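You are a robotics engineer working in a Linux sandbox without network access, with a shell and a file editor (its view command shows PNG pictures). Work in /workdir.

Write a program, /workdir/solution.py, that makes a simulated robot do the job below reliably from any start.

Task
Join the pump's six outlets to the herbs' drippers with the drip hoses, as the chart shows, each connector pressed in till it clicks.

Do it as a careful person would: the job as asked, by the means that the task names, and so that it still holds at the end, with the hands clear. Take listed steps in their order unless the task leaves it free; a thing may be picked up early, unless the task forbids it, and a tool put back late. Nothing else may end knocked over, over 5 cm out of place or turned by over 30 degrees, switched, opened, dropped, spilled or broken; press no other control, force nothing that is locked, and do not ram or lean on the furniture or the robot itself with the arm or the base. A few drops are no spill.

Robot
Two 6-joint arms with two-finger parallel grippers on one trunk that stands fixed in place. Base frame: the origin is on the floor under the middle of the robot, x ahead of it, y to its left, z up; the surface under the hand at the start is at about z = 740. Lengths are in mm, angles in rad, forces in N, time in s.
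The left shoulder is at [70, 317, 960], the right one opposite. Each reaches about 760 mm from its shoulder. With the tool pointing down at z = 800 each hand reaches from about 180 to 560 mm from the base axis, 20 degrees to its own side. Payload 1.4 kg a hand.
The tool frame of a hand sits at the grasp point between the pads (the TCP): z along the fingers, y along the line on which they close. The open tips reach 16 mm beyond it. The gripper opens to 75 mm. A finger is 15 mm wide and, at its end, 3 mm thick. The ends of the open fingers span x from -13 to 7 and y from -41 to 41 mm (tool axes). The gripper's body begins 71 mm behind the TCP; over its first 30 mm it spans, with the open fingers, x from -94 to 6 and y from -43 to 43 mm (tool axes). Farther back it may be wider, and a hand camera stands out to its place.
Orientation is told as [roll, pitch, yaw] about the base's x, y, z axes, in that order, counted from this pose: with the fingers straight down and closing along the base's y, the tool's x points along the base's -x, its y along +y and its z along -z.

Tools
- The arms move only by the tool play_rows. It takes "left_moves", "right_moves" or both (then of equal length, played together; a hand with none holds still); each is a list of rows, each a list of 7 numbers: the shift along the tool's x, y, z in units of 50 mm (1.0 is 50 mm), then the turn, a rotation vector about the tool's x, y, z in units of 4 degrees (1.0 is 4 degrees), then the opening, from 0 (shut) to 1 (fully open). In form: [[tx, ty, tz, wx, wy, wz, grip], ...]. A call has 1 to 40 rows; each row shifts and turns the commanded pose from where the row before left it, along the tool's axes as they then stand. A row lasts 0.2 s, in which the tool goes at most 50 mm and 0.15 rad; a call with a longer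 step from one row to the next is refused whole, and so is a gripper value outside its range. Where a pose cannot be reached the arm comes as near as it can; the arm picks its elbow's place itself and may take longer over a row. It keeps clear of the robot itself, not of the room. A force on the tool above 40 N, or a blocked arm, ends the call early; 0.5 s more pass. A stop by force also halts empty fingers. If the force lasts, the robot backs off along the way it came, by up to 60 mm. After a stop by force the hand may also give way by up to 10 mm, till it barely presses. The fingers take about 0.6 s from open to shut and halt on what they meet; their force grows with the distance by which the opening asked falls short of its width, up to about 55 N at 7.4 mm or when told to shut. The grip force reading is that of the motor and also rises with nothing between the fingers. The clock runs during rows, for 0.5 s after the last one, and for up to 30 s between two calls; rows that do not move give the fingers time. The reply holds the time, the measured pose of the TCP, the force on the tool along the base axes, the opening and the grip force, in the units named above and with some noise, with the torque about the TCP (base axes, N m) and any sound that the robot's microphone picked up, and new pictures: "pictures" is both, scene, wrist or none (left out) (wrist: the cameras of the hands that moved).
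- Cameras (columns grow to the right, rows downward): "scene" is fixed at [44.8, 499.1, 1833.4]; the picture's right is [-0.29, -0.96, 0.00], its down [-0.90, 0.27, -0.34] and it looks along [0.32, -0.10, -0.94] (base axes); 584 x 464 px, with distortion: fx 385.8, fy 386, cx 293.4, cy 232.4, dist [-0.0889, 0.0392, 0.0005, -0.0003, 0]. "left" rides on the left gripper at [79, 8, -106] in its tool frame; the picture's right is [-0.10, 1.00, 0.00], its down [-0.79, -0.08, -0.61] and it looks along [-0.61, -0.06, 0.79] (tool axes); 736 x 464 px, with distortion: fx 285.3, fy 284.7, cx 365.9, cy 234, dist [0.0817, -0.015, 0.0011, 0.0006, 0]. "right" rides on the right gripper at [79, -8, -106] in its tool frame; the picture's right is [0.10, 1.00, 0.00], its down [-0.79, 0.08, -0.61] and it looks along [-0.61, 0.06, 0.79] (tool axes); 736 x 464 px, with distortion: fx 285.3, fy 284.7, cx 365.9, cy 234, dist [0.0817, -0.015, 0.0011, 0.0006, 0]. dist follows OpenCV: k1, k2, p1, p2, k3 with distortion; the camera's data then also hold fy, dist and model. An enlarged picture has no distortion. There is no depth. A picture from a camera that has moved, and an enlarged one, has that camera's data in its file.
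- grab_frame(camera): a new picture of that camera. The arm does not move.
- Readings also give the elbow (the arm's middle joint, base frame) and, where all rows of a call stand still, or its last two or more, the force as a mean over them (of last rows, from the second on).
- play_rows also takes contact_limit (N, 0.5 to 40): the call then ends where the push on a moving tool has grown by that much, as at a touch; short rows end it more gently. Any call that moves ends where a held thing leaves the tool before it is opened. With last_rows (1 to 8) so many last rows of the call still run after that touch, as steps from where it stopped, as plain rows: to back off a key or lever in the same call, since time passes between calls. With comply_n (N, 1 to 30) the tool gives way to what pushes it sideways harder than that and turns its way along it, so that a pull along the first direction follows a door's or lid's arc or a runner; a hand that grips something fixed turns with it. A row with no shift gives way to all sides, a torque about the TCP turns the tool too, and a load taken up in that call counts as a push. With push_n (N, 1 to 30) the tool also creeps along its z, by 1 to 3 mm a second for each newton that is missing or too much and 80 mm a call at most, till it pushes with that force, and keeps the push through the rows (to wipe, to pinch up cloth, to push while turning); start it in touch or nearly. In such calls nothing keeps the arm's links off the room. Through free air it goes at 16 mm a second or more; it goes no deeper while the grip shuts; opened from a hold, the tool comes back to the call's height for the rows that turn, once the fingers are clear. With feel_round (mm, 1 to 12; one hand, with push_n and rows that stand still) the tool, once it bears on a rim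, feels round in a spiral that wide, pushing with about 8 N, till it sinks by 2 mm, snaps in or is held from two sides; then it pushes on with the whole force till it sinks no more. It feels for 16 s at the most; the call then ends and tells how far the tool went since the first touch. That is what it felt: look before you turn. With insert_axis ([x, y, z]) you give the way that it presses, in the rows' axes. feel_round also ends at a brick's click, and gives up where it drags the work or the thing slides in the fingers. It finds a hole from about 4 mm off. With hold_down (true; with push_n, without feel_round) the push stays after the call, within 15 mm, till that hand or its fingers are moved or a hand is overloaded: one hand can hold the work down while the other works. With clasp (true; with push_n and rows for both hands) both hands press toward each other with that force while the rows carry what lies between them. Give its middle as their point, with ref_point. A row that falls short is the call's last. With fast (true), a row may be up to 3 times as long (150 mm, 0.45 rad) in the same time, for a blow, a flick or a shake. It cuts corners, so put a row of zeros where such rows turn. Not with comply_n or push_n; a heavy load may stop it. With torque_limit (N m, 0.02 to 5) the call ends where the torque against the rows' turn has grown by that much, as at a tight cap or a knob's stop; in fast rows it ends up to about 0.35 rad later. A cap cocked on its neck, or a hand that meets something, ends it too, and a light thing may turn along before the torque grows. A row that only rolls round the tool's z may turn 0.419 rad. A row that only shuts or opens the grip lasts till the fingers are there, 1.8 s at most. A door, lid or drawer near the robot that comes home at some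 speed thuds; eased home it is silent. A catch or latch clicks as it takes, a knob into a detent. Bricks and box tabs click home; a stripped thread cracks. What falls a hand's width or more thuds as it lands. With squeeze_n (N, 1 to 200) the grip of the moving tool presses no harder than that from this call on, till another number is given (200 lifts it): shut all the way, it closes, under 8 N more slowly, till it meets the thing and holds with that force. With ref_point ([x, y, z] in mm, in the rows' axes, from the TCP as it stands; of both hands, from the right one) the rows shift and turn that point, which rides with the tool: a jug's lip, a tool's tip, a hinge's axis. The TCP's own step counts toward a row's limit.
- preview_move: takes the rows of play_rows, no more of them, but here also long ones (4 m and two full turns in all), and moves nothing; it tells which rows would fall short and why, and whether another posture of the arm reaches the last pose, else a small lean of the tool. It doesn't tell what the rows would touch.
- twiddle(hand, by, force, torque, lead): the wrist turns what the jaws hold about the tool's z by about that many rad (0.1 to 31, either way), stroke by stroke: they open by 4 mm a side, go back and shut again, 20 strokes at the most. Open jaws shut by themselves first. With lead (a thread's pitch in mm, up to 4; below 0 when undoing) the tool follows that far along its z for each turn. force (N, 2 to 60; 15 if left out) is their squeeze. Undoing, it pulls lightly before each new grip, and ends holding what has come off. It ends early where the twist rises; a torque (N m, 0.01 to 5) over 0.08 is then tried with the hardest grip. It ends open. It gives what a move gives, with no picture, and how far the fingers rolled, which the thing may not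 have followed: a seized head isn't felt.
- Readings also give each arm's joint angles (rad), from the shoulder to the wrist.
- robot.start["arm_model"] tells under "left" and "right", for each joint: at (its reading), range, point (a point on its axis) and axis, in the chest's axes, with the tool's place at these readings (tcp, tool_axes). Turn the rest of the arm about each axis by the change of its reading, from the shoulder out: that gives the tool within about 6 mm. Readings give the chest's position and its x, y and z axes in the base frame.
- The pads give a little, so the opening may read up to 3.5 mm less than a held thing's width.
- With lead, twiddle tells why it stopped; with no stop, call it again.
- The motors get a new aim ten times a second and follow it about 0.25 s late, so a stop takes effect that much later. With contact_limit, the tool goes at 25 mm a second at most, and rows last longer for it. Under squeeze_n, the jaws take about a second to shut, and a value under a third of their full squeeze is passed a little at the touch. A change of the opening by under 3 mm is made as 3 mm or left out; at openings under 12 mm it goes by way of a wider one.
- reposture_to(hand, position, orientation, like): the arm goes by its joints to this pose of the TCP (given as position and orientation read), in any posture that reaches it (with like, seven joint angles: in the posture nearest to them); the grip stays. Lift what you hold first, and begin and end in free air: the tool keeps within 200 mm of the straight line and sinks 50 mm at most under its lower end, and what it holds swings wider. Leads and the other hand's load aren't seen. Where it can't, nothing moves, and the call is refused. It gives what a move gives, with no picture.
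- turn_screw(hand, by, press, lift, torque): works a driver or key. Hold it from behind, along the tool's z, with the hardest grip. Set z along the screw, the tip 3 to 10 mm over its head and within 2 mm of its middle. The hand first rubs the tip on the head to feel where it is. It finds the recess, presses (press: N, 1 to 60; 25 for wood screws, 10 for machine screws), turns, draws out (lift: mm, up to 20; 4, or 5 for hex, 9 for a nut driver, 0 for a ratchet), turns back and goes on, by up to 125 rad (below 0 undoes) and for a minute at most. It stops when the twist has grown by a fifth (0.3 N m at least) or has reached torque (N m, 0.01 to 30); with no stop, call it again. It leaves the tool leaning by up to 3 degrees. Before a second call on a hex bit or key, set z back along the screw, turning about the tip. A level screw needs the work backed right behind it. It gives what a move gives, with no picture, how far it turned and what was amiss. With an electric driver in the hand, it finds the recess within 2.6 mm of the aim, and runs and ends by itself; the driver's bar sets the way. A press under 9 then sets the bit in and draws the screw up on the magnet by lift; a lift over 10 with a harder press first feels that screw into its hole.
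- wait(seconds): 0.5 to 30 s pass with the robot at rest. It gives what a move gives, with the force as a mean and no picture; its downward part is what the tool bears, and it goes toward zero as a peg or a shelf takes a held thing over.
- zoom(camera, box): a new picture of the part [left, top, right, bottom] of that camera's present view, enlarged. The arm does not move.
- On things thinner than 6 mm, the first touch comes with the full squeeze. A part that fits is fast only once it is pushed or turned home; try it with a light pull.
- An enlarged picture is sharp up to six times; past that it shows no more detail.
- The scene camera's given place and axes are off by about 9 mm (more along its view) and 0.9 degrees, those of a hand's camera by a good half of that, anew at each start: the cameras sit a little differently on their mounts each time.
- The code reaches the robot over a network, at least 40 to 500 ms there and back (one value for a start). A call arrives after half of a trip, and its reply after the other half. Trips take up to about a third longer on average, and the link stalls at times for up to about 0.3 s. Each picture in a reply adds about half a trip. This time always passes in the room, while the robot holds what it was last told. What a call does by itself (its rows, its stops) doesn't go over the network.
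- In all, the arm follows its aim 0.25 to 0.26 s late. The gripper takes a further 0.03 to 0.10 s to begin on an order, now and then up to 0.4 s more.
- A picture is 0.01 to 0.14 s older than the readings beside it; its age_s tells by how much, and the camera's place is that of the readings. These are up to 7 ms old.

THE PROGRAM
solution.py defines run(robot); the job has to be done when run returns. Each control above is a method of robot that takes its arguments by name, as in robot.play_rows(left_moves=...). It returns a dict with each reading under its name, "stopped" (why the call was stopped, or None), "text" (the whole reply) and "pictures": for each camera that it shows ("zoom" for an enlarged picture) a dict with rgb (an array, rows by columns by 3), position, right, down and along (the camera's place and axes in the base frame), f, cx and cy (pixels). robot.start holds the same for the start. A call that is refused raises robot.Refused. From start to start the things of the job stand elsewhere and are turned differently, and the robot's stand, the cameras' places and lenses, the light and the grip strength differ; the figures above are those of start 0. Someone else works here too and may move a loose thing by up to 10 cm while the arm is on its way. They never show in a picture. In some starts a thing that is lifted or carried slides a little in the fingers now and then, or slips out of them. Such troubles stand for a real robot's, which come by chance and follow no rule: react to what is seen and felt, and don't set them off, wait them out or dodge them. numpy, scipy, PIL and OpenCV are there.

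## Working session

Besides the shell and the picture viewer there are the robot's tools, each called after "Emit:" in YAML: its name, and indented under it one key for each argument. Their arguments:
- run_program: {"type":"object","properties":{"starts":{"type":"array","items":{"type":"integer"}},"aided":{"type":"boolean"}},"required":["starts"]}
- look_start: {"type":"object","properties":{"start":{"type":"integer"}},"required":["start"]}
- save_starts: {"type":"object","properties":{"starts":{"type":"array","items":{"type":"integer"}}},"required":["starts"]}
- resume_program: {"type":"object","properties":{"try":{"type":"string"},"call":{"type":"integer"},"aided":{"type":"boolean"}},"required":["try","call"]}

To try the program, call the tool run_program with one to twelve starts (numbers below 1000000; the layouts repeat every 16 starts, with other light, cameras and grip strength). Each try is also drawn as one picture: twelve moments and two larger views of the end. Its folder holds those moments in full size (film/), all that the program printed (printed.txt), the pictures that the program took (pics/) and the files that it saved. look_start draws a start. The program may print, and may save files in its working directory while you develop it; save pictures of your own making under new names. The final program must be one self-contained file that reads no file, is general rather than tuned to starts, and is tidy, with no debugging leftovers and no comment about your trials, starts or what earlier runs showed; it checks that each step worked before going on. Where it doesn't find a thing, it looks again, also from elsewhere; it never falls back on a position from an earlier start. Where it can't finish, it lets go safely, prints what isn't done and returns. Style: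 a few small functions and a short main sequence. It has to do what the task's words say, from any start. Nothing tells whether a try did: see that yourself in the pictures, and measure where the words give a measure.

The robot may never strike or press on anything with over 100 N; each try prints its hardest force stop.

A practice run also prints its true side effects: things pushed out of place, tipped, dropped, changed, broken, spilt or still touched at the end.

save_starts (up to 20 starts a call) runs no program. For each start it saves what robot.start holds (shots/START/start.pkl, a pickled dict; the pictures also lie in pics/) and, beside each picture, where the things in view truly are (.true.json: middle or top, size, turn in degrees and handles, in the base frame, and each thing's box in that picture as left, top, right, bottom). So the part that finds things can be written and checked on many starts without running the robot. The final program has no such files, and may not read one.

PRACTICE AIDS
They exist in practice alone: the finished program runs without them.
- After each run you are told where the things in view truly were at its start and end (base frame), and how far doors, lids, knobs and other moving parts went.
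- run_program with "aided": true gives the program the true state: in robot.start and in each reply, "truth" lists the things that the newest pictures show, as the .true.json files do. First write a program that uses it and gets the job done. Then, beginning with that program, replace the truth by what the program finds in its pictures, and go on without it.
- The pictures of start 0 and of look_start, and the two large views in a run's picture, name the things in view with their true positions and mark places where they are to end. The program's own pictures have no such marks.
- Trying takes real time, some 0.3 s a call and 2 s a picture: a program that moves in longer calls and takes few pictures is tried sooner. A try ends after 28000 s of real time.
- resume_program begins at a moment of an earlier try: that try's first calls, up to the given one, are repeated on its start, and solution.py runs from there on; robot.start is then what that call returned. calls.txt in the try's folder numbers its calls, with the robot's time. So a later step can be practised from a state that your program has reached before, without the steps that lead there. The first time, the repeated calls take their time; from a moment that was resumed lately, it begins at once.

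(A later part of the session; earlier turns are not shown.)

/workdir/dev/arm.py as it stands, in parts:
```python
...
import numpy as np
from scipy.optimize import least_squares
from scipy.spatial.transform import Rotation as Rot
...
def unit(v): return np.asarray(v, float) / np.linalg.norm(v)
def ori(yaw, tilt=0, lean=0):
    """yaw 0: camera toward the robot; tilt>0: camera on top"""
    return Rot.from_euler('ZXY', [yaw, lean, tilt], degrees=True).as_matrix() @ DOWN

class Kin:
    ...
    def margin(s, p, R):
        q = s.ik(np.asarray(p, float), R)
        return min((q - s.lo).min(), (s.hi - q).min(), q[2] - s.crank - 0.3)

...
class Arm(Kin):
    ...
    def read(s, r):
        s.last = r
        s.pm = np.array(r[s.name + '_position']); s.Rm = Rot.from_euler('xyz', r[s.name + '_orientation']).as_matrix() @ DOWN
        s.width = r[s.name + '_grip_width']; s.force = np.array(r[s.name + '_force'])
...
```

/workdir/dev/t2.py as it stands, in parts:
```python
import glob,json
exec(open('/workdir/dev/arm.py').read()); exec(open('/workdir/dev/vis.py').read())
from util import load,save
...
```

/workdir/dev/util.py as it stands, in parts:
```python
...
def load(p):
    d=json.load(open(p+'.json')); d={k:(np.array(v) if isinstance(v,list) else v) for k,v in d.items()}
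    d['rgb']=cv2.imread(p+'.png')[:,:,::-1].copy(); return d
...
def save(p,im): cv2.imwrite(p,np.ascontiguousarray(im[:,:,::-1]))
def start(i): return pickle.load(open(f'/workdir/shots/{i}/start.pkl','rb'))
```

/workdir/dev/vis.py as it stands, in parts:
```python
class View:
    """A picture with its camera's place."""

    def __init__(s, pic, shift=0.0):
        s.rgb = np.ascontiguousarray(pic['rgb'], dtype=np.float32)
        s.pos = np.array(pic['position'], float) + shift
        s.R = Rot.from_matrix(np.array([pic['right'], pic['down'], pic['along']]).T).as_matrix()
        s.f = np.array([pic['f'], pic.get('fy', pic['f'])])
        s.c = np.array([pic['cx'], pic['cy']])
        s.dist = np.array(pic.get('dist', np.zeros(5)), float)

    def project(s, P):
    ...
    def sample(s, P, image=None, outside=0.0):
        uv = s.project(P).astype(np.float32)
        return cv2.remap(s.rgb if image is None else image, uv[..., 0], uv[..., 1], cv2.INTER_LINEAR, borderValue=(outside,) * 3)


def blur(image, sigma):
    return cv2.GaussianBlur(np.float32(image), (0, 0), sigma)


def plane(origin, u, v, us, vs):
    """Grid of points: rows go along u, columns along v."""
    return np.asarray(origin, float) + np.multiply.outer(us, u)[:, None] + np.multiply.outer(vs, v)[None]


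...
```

View /workdir/tmp/m.jpg

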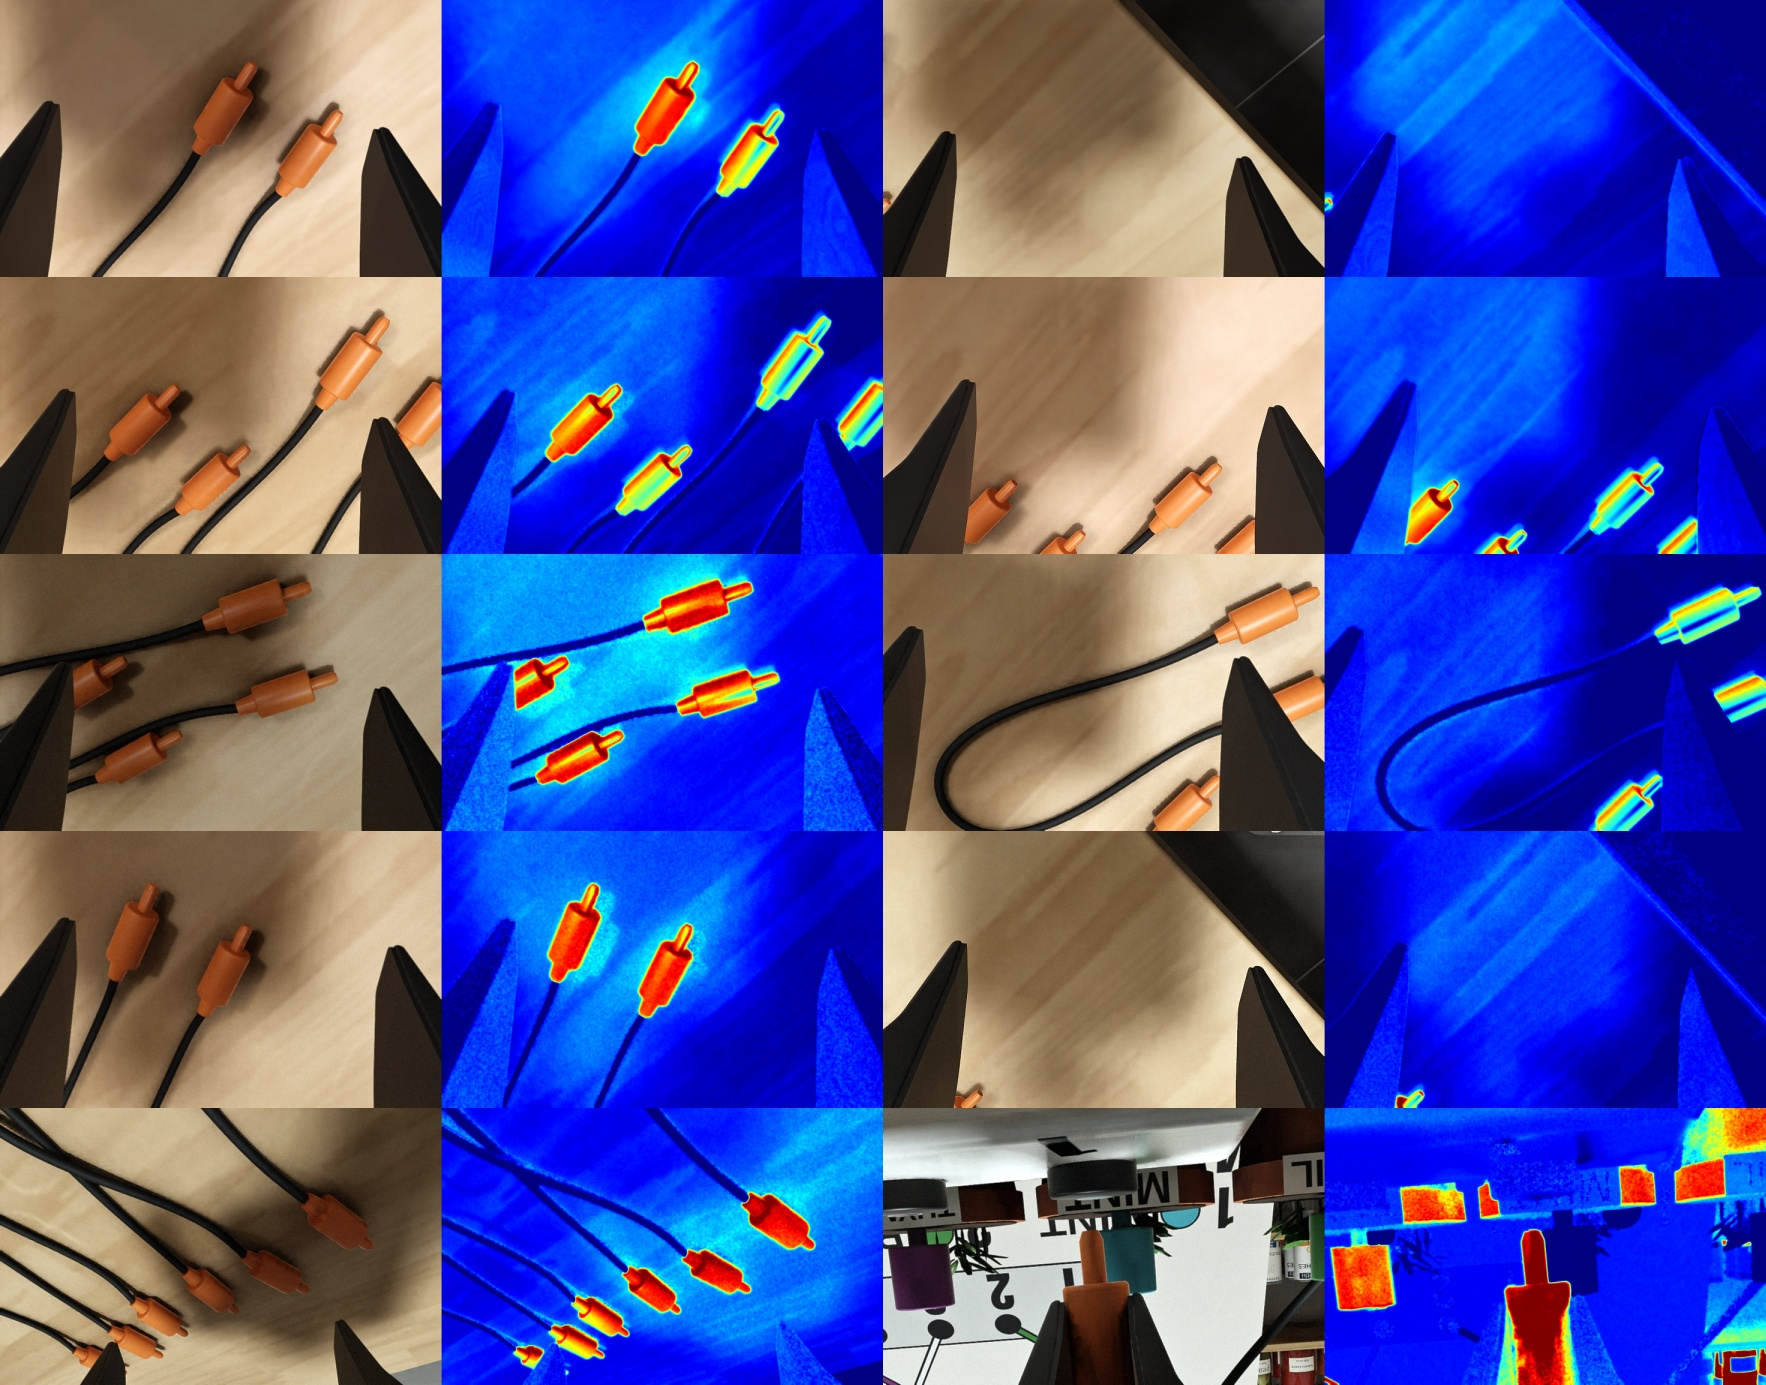

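```bash
cd /workdir && cat > dev/con.py <<'EOF'


# Rings (place along the axis, radius) of the connector's convex parts; 0 is the body's front face.
SHAPE = [np.array(part) for part in ([(-24, 6.3), (-23.3, 7), (-0.7, 7), (0, 6.3)],
                                     [(0, 2.25), (10, 2.25), (12, 1.4)],
                                     [(-31, 2.8), (-24, 4.0)])]
ANGLES = np.linspace(0, np.pi, 25)


def redness(rgb):
    r, g, b = cv2.split(blur(rgb, 0.7))
    return np.minimum(r - g, 2.6 * (g - b)) / np.sqrt(r + 20)


def outlines(view, least):
    """Edge points of every orange patch, with a flag for those that border on something dark."""
    red = redness(view.rgb)
    found = []
    mask = cv2.morphologyEx(np.uint8(red > 3.8), cv2.MORPH_CLOSE, np.ones((3, 3)))
    for contour in cv2.findContours(mask, cv2.RETR_EXTERNAL, cv2.CHAIN_APPROX_NONE)[0]:
        if cv2.contourArea(contour) < least:
            continue
        uv = gaussian_filter1d(contour[:, 0].astype(float), 1.0, 0, mode='wrap')
        normal = gaussian_filter1d(uv, 1.5, 0, order=1, mode='wrap')[:, ::-1] * [-1, 1]
        normal /= np.linalg.norm(normal, axis=1, keepdims=True) + 1e-9
        w = np.clip(len(uv) / 70, 2, 5)
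        across = np.float32(uv[:, None] + (np.linspace(-w, w, 13) + 0.5)[:, None] * normal[:, None])
        colour = cv2.remap(view.rgb, across[..., 0], across[..., 1], cv2.INTER_LINEAR)
        outer = colour[:, -2:].mean(1)
        change = colour[:, :2].mean(1) - outer
        share = np.einsum('ijk,ik->ij', colour - outer[:, None], change) / ((change ** 2).sum(1, keepdims=True) + 1)
        uv += normal * (2.17 * w * (np.clip(share, 0, 1).mean(1, keepdims=True) - 0.5) + 0.5)
        dark = outer[:, 0] < 0.4 * np.median(colour[:, 0, 0])
        keep = slice(None, None, len(uv) // 160 + 1)
        found.append((view.rays(uv[keep]), dark[keep]))
    return found


def clearance(eye, rays, face, axis, shape=None):
    """By how much each ray passes outside the connector."""
    cos = rays @ axis
    along = axis - cos[:, None] * rays
    sin = np.linalg.norm(along, axis=1) + 1e-9
    along /= sin[:, None]
    u, v = along @ (eye - face), np.abs(np.cross(rays, along) @ (eye - face))
    reach = np.outer(u, np.cos(ANGLES)) + np.outer(v, np.sin(ANGLES))
    length, girth = np.outer(sin, np.cos(ANGLES)), np.hypot(np.outer(cos, np.cos(ANGLES)), np.sin(ANGLES))
    return np.min([(reach - np.max([s * length + r * girth for s, r in part], 0)).max(1) for part in shape or SHAPE], 0)


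def fit_connector(view, outline, face, axis, prior, shape=None):
    """Pose of the connector that explains an outline, and the share of its points that agree."""
    rays, dark = outline
    u = unit(np.cross(axis, face - view.pos)); v = np.cross(axis, u)
    noise = max(0.15, 0.6 * np.linalg.norm(face - view.pos) / view.f[0])
    def pose(x): return face + x[:3], unit(axis + (x[3] * u + x[4] * v) / 20)
    def misfit(x, scale):
        d = clearance(view.pos, rays, *pose(x), shape) / scale
        d = np.sign(d) * np.sqrt(np.log1p(d * d)) * np.where(dark & (d < 0), 0.3, 1)
        return np.r_[d * scale / noise, prior(*pose(x))]
    x = np.zeros(5)
    for scale in (2.0, noise):
        x = least_squares(misfit, x, args=(scale,), method='lm', max_nfev=150, diff_step=None, ftol=1e-4).x
    d = clearance(view.pos, rays, *pose(x), shape)
    return *pose(x), np.mean(np.abs(d) < 2.5 * noise), np.mean((d > 2.5 * noise) | (d < -2.5 * noise) & ~dark)
EOF
sed -i 's/^from scipy.optimize import least_squares/from scipy.ndimage import gaussian_filter1d\nfrom scipy.optimize import least_squares/' dev/arm.py
cat >> dev/util.py <<'EOF'
def drawc(im,v,face,axis,SHAPE,col=(0,255,0),s=1):
    u=np.cross(axis,face-v.pos);u/=np.linalg.norm(u);w=np.cross(axis,u);A=np.linspace(0,2*np.pi,30)
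    for part in SHAPE:
        for k,(a,r) in enumerate(part):
            if k in (0,len(part)-1): cv2.polylines(im,[np.int32(((v.project(face+a*axis+r*(np.outer(np.cos(A),u)+np.outer(np.sin(A),w)))+.5)*s-.5)*16)],True,col,1,cv2.LINE_AA,4)
        for sg in (1,-1): cv2.polylines(im,[np.int32(((v.project([face+a*axis+sg*r*u for a,r in part])+.5)*s-.5)*16)],False,col,1,cv2.LINE_AA,4)
EOF
cat > dev/t3.py <<'EOF'
import glob,json,time
for f in 'arm vis con'.split(): exec(open(f'/workdir/dev/{f}.py').read())
from util import load,save,drawc
np.set_printoptions(precision=2,suppress=True,linewidth=170)
out=[];data=[]
fs=[g for i in (0,6,8,9,11) for g in sorted(glob.glob(f'/workdir/runs/009_start{i}/pics/*zoom.png'))[:2]]+['/workdir/runs/003_start3/pics/019_zoom.png']
for f in fs:
    v=View(load(f[:-4])); im=np.uint8(v.rgb)
    for o in outlines(v,500):
        t=time.time()
        P=v.pos+o[0]*((747-v.pos[2])/o[0][:,2:]); c=P.mean(0); a=np.linalg.svd(P-c,full_matrices=False)[2][0]
        r=min([fit_connector(v,o,c+9*sg*a,sg*a,lambda p,a:[(p[2]-747)/5,a[2]/.03]) for sg in (1,-1)],key=lambda r:r[3])
        print(f[14:25],r[0],r[1],round(r[2],2),round(r[3],2),round(time.time()-t,2))
        drawc(im,v,r[0],r[1],SHAPE)
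        for p,d in zip(v.project(v.pos+o[0]),o[1]): cv2.circle(im,tuple(map(int,p.round())),1,(0,0,255) if d else (255,255,255),-1)
        if r[2]>.75: data.append((v,o,r))
    out.append(im)
save('/workdir/tmp/m.jpg',np.vstack([np.hstack([out[1],out[3]]),np.hstack([out[5],out[10]])]))
def shp(y): return [np.array(p) for p in ([(y[0],7-y[1]),(y[0]+y[1],7),(-y[2],7),(0,7-y[2])],[(0,y[3]),(y[4],y[3]),(y[5],y[6])],[(y[7],y[8]),(y[0],y[9])])]
y0=np.array([-24,.7,.7,2.25,10,12,1.4,-31,2.8,4])
def res(x):
    sh=shp(x[:10]);o_=[]
    for (v,o,r),z in zip(data,x[10:].reshape(-1,6)):
        o_.append(clearance(v.pos,o[0],r[0]+z[:3],unit(r[1]+z[3:]/20),sh)); o_.append([z[3:]@r[1]])
    return np.concatenate(o_)
s=least_squares(res,np.r_[y0,np.zeros(6*len(data))],loss='cauchy',f_scale=.15,max_nfev=25)
print(len(data),s.x[:10],np.median(abs(s.fun)))
for (v,o,r),z in zip(data,s.x[10:].reshape(-1,6)): print(r[0]+z[:3],unit(r[1]+z[3:]/20))
EOF
cd dev && time python3 t3.py
```

```text
009_start0/ [350.5   38.24 753.91] [-0.8   0.6  -0.01] 0.84 0.08 0.04
009_start0/ [ 393.93 -135.53  745.26] [-1.   -0.02  0.04] 0.76 0.07 0.05
009_start0/ [328.1    6.46 757.  ] [-0.81  0.59  0.  ] 0.83 0.14 0.09
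009_start0/ [259.99 -66.09 754.57] [-0.97 -0.24  0.01] 0.81 0.19 0.04
009_start0/ [ 269.82 -105.47  758.26] [-0.97 -0.23 -0.01] 0.88 0.11 0.05
009_start6/ [395.45  66.73 749.8 ] [ 0.96  0.27 -0.01] 0.5 0.07 0.06
009_start6/ [307.04 -73.98 747.58] [-1.   -0.01 -0.02] 0.83 0.17 0.05
009_start6/ [ 307.49 -114.65  751.06] [-1.   -0.02 -0.01] 0.87 0.12 0.04
009_start6/ [244.51 -30.34 751.37] [0.85 0.52 0.01] 0.18 0.42 0.06
009_start6/ [230.07 -75.44 752.37] [-0.97 -0.23  0.01] 0.81 0.19 0.12
009_start8/ [397.86 -41.08 737.94] [-0.97 -0.25 -0.02] 0.89 0.11 0.04
009_start8/ [385.72  -2.67 739.35] [-0.97 -0.23 -0.03] 0.93 0.06 0.06
009_start8/ [ 350.08 -100.45  752.78] [ 0.97 -0.24 -0.01] 0.4 0.2 0.05
009_start8/ [330.19 -92.05 745.86] [-0.97  0.25 -0.02] 0.8 0.18 0.07
009_start8/ [264.22 -67.87 749.  ] [-0.9   0.43 -0.01] 0.83 0.17 0.05
009_start8/ [ 311.68 -130.85  755.45] [-0.97  0.23 -0.  ] 0.34 0.31 0.06
009_start8/ [ 247.06 -105.74  757.38] [-0.9   0.43 -0.04] 0.92 0.06 0.1
009_start9/ [320.04  14.57 754.36] [ 1.    0.04 -0.01] 0.43 0.27 0.17
009_start9/ [307.43 -26.1  747.97] [-1.    0.07 -0.03] 0.39 0.16 0.19
009_start9/ [295.45 -28.34 755.23] [-1.   -0.08  0.  ] 0.7 0.07 0.06
009_start9/ [247.32 -22.97 752.2 ] [ 0.97 -0.25 -0.04] 0.51 0.37 0.08
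009_start9/ [248.25 -40.34 747.22] [ 0.95 -0.32 -0.02] 0.42 0.07 0.08
009_start9/ [214.32 -67.27 751.94] [-0.95  0.3   0.03] 0.81 0.19 0.05
009_start11 [413.49 -87.52 745.24] [-0.85 -0.52 -0.06] 0.96 0.03 0.04
009_start11 [381.98   1.06 743.98] [-0.96 -0.28 -0.03] 0.85 0.15 0.05
009_start11 [384.99  49.15 739.22] [ 0.81  0.58 -0.01] 0.21 0.45 0.06
009_start11 [282.87 -96.51 753.24] [-0.94 -0.34 -0.  ] 0.83 0.16 0.04
009_start11 [ 295.82 -134.67  758.37] [-0.94 -0.35 -0.  ] 0.84 0.11 0.06
003_start3/ [544.45 680.92 760.47] [ 0.8   0.6  -0.04] 0.39 0.19 0.08
003_start3/ [527.24 712.27 746.89] [ 0.02  1.   -0.04] 0.9 0.0 0.04
003_start3/ [496.2  703.97 747.82] [ 0.03  1.   -0.04] 0.92 0.02 0.04
003_start3/ [456.53 703.92 750.47] [ 0.03  1.   -0.06] 0.89 0.05 0.03
003_start3/ [419.66 714.13 750.67] [-0.24  0.97 -0.03] 0.78 0.18 0.04
003_start3/ [380.86 702.21 755.13] [-0.24  0.97 -0.03] 0.86 0.03 0.05
23 [-23.86   0.75   0.59   2.48   8.72  11.01   1.69 -31.96   2.83   3.99] 0.06378168564223508
[353.51  41.38 747.3 ] [-0.82  0.58  0.03]
[ 393.99 -135.5   745.34] [-1.   -0.02  0.06]
[330.85   9.14 749.79] [-0.82  0.58  0.04]
[259.99 -66.46 755.85] [-0.97 -0.25  0.06]
[ 270.22 -105.67  759.32] [-0.96 -0.26  0.11]
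[306.99 -74.17 748.34] [-1.   -0.02  0.01]
[ 307.53 -114.9   752.11] [-1.   -0.03  0.05]
[230.19 -75.48 752.81] [-0.97 -0.23  0.05]
[398.03 -40.98 738.13] [-0.97 -0.24  0.01]
[385.93  -2.65 739.89] [-0.97 -0.24  0.03]
[330.78 -92.   745.47] [-0.97  0.23  0.03]
[264.2  -67.86 749.28] [-0.9   0.43  0.  ]
[ 247.18 -104.6   753.56] [-0.91  0.42  0.01]
[214.45 -66.38 749.67] [-0.95  0.32 -0.  ]
[413.29 -87.33 746.33] [-0.86 -0.51  0.02]
[382.26   1.21 743.81] [-0.96 -0.28 -0.01]
[283.06 -96.68 753.99] [-0.93 -0.35  0.05]
[ 296.36 -134.51  757.63] [-0.93 -0.35  0.08]
[529.32 714.29 745.1 ] [-0.01  1.   -0.03]
[497.49 705.43 746.49] [ 0.01  1.   -0.02]
[456.94 704.57 749.82] [ 0.02  1.   -0.06]
[419.7  714.43 750.45] [-0.25  0.97 -0.02]
[381.11 703.51 753.97] [-0.25  0.97 -0.02]
real	0m13.302s
user	0m15.491s
sys	0m0.136s
```

View /workdir/tmp/m.jpg

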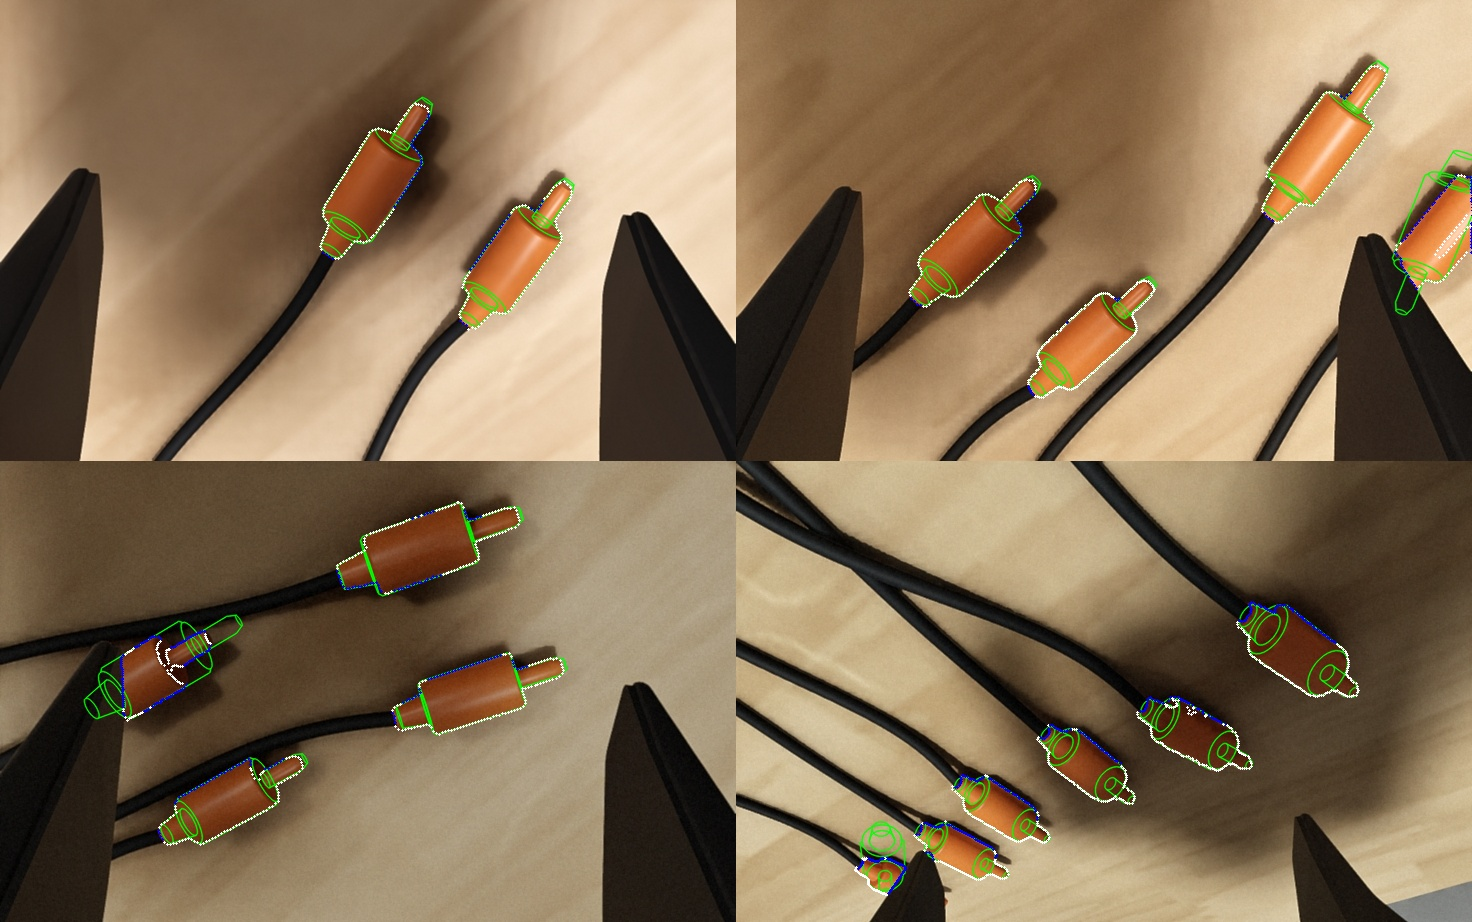

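```bash
cd /workdir && python3 - <<'EOF'
import re
s=open('dev/con.py').read()
s=s.replace("[(0, 2.25), (10, 2.25), (12, 1.4)]","[(0, 2.5), (8.8, 2.5), (11, 1.7)]").replace("(-31, 2.8)","(-32, 2.8)")
open('dev/con.py','w').write(s)
EOF
cat > dev/t4.py <<'EOF'
import glob,json,time
for f in 'arm vis con'.split(): exec(open(f'/workdir/dev/{f}.py').read())
from util import load,save,drawc
out=[]
for i in (0,1,6,7,8,9,11,12):
  for fs in (sorted(glob.glob(f'/workdir/runs/009_start{i}/pics/*zoom.png'))[:2],sorted(glob.glob(f'/workdir/runs/009_start{i}/pics/*right.png')),sorted(glob.glob(f'/workdir/runs/009_start{i}/pics/*left.png'))):
    p=np.concatenate([blur(load(f[:-4])['rgb'],.7).reshape(-1,3) for f in fs])
    x=np.minimum(p[:,0]-p[:,1],2.6*(p[:,1]-p[:,2]))
    h=np.histogram2d(128-x,p[:,0],bins=[np.arange(129),np.arange(257)])[0]
    g=cv2.applyColorMap(np.uint8(np.clip(np.log1p(h)*45,0,255)),cv2.COLORMAP_JET)[:,:,::-1].copy()
    R=np.arange(256); g[(128-np.interp(R,[0,40,80,150,200,235,255],[12,17,33,54,58,48,38])).astype(int),R]=255
    g[-1]=128;g[:,-1]=128
    out.append(g)
save('/workdir/tmp/m.png',np.vstack([np.hstack(out[k:k+6]) for k in range(0,24,6)]))
EOF
cd dev && python3 t4.py
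```

```text
(no output)
```

View /workdir/tmp/m.png

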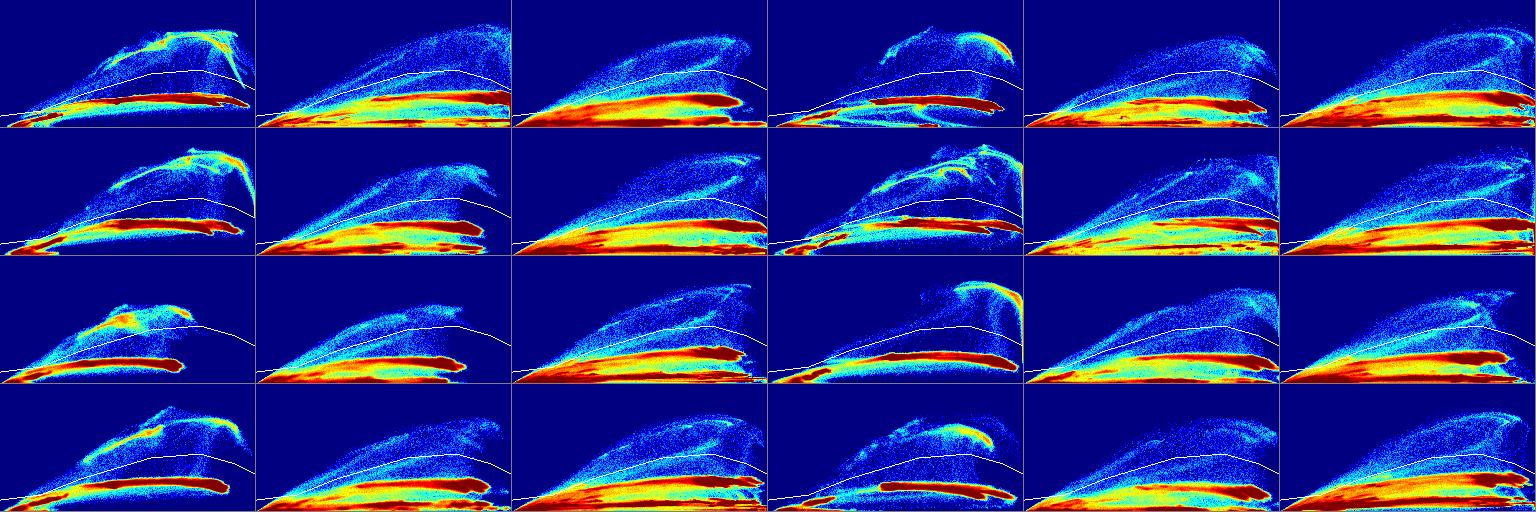

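```bash
cd /workdir && python3 - <<'EOF'
s=open('dev/con.py').read()
a=s.index('def redness'); b=s.index('def outlines')
s=s[:a]+'''def orange(view):
    r, g, b = cv2.split(blur(view.rgb, 0.7))
    least = view.tint * np.interp(r, [0, 40, 80, 150, 200, 235, 255], [11, 16, 32, 51, 53, 44, 34])
    return cv2.morphologyEx(np.uint8(np.minimum(r - g, 2.6 * (g - b)) > least), cv2.MORPH_CLOSE, np.ones((3, 3)))


'''+s[b:]
s=s.replace("    red = redness(view.rgb)\n","").replace("    mask = cv2.morphologyEx(np.uint8(red > 3.8), cv2.MORPH_CLOSE, np.ones((3, 3)))\n","").replace("findContours(mask,","findContours(orange(view),")
s+='''

def find_fingertips(view, p, R, rgb):
    """Where the two fingertips seem to be, in the tool frame."""
    xs, tips = np.arange(-12, 24, 0.1), []
    for side in (-1, 1):
        ys = side * np.arange(14, 46, 0.1)
        grey = view.sample(plane(p + 16 * R[:, 2], R[:, 0], R[:, 1], xs, ys), blur(rgb[..., 0], 0.8), np.nan)
        low, high = np.nanpercentile(grey, [2, 75])
        dark = cv2.morphologyEx(np.uint8(grey < low + 0.35 * (high - low)), cv2.MORPH_OPEN, np.ones((5, 5)))
        _, label, stats, _ = cv2.connectedComponentsWithStats(dark)
        i, j = np.nonzero(label == 1 + stats[1:, 4].argmax())
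        tips.append([xs[i.max()], ys[j[i == i.max() - 15]].mean(), 16, (i == i.max() - 15).sum()/10])
    return np.array(tips)
'''
open('dev/con.py','w').write(s)
s=open('dev/vis.py').read()
s=s.replace("def __init__(s, pic, shift=0.0):","def __init__(s, pic, shift=0.0, tint=1.0):\n        s.tint = tint")
open('dev/vis.py','w').write(s)
EOF
cat > dev/t5.py <<'EOF'
import glob,json,time
for f in 'arm vis con'.split(): exec(open(f'/workdir/dev/{f}.py').read())
from util import load,save,drawc,start
np.set_printoptions(precision=2,suppress=True,linewidth=170)
class Rb: pass
for i in (0,1,6,7,8,9,11,12):
  fs=sorted(glob.glob(f'/workdir/runs/009_start{i}/pics/*zoom.png')); rb=Rb(); rb.start=start(i)
  for n,ff in (('right',fs[:2]),('left',fs[2:])):
    A=Arm(rb,n); v0=View(rb.start['pictures'][n]); cR=A.Rm.T@v0.R; cp=A.Rm.T@(v0.pos-A.pm)
    vs=[View(load(f[:-4])) for f in ff]; v=vs[0]; R=v.R@cR.T; p=v.pos-R@cp
    rgb=np.maximum(vs[0].rgb,vs[1].rgb); m=(rgb[...,0]>110)&(rgb[...,0]<210)
    t=find_fingertips(v,p,R,rgb); print(i,n,cp,v0.f,v0.c,t.ravel(),round(t[1,1]-t[0,1],1),np.median((rgb[...,0]-rgb[...,1])[m]))
L=Arm(rb,'left');R=Arm(rb,'right'); print(L.lo,L.hi,R.lo,R.hi)
for z in (850,900,950):
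 for x in (240,300,360):
  o=[]
  for y in (-100,-50,0,50,100):
    best=max((min(L.margin(np.array([x,y,z+20]),ori(yw,g-18)),L.margin(np.array([x,y,z+20])-50*ori(yw,g-18)[:,2],ori(yw,g-18)),R.margin([x,y,z],ori(yw,g-120))),yw,g) for yw in range(0,100,10) for g in range(0,50,5))
    o.append((round(best[0],2),)+best[1:])
  print(z,x,[tuple(map(float,a)) for a in o])
EOF
cd dev && python3 t5.py
```

```text
0 right [  80.31   -7.37 -106.87] [285.3 284.7] [365.9 234. ] [  8.4  -34.55  16.     3.8    8.9   33.25  16.     4.2 ] 67.8 27.0
0 left [  80.51    7.4  -106.32] [285.3 284.7] [365.9 234. ] [  9.6  -33.7   16.     3.9    9.7   26.75  16.     3.  ] 60.4 28.0
1 right [  79.04   -8.86 -106.67] [285.3 284.7] [365.9 234. ] [  0.6 -33.5  16.    3.3   0.4  28.9  16.    3.7] 62.4 27.0
1 left [  78.91    7.3  -106.34] [285.3 284.7] [365.9 234. ] [  1.8 -32.5  16.    3.9   2.6  31.1  16.    3.1] 63.6 33.0
6 right [  78.51   -6.82 -107.12] [285.3 284.7] [365.9 234. ] [  4.3  -30.8   16.     3.5    4.    34.65  16.     4.  ] 65.4 30.0
6 left [  79.4     8.69 -106.09] [285.3 284.7] [365.9 234. ] [ 10.2  -41.05  16.     2.     8.9   32.35  16.     3.4 ] 73.4 31.0
7 right [  81.1    -8.34 -107.04] [285.3 284.7] [365.9 234. ] [  9.4  -28.75  16.     3.4    9.7   34.85  16.     4.  ] 63.6 32.0
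7 left [  80.41    7.3  -106.13] [285.3 284.7] [365.9 234. ] [  4.   -27.6   16.     3.7    4.2   34.25  16.     3.  ] 61.8 29.0
8 right [  80.71   -7.07 -106.57] [285.3 284.7] [365.9 234. ] [  7.3  -31.85  16.     3.6    8.    33.7   16.     4.1 ] 65.5 20.0
8 left [  80.11    7.7  -106.33] [285.3 284.7] [365.9 234. ] [  6.3 -34.5  16.    4.1   6.9  31.8  16.    3.3] 66.3 29.0
9 right [  79.     -6.53 -106.86] [285.3 284.7] [365.9 234. ] [ 12.9  -37.35  16.     3.8   12.7   28.1   16.     3.9 ] 65.4 27.0
9 left [  79.8     8.62 -106.37] [285.3 284.7] [365.9 234. ] [  6.2  -30.05  16.     3.8    6.7   31.15  16.     3.4 ] 61.2 25.0
11 right [  79.8    -9.03 -106.66] [285.3 284.7] [365.9 234. ] [ 11.2  -32.9   16.     3.7   11.5   33.95  16.     4.2 ] 66.8 29.0
11 left [  79.1     7.15 -106.55] [285.3 284.7] [365.9 234. ] [  5.3 -36.7  16.    4.1   5.5  28.5  16.    3.3] 65.2 31.0
12 right [  79.92   -6.3  -106.95] [285.3 284.7] [365.9 234. ] [  6.8 -28.6  16.    3.5   6.6  32.9  16.    3.9] 61.5 21.0
12 left [  80.12    8.45 -106.33] [285.3 284.7] [365.9 234. ] [  8.8  -31.35  16.     3.8    9.    29.15  16.     3.2 ] 60.5 35.0
[-2.58 -1.54  0.03 -1.54  0.03 -2.06] [3.02 2.06 3.05 1.54 3.11 2.06] [-2.58 -1.54  0.03 -1.54  0.03 -2.06] [3.02 2.06 3.05 1.54 3.11 2.06]
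850 240 [(-0.07, 20.0, 45.0), (0.13, 20.0, 45.0), (0.24, 20.0, 40.0), (0.31, 40.0, 45.0), (0.37, 40.0, 45.0)]
850 300 [(0.02, 60.0, 45.0), (0.1, 60.0, 45.0), (0.21, 70.0, 45.0), (0.31, 70.0, 45.0), (0.39, 70.0, 45.0)]
850 360 [(0.25, 60.0, 45.0), (0.28, 60.0, 45.0), (0.31, 60.0, 45.0), (0.43, 70.0, 45.0), (0.48, 70.0, 45.0)]
900 240 [(-0.07, 30.0, 45.0), (0.09, 30.0, 45.0), (0.19, 40.0, 45.0), (0.32, 50.0, 45.0), (0.4, 70.0, 45.0)]
900 300 [(0.07, 60.0, 45.0), (0.15, 60.0, 45.0), (0.27, 60.0, 45.0), (0.35, 70.0, 45.0), (0.37, 70.0, 45.0)]
900 360 [(0.19, 60.0, 45.0), (0.23, 60.0, 45.0), (0.3, 70.0, 45.0), (0.35, 70.0, 45.0), (0.39, 80.0, 45.0)]
950 240 [(0.07, 60.0, 45.0), (0.13, 60.0, 45.0), (0.24, 60.0, 45.0), (0.24, 70.0, 45.0), (0.22, 80.0, 45.0)]
950 300 [(0.19, 60.0, 45.0), (0.2, 60.0, 45.0), (0.21, 70.0, 45.0), (0.25, 70.0, 45.0), (0.27, 80.0, 45.0)]
950 360 [(0.09, 70.0, 45.0), (0.19, 70.0, 45.0), (0.19, 70.0, 45.0), (0.23, 80.0, 45.0), (0.22, 80.0, 45.0)]
```

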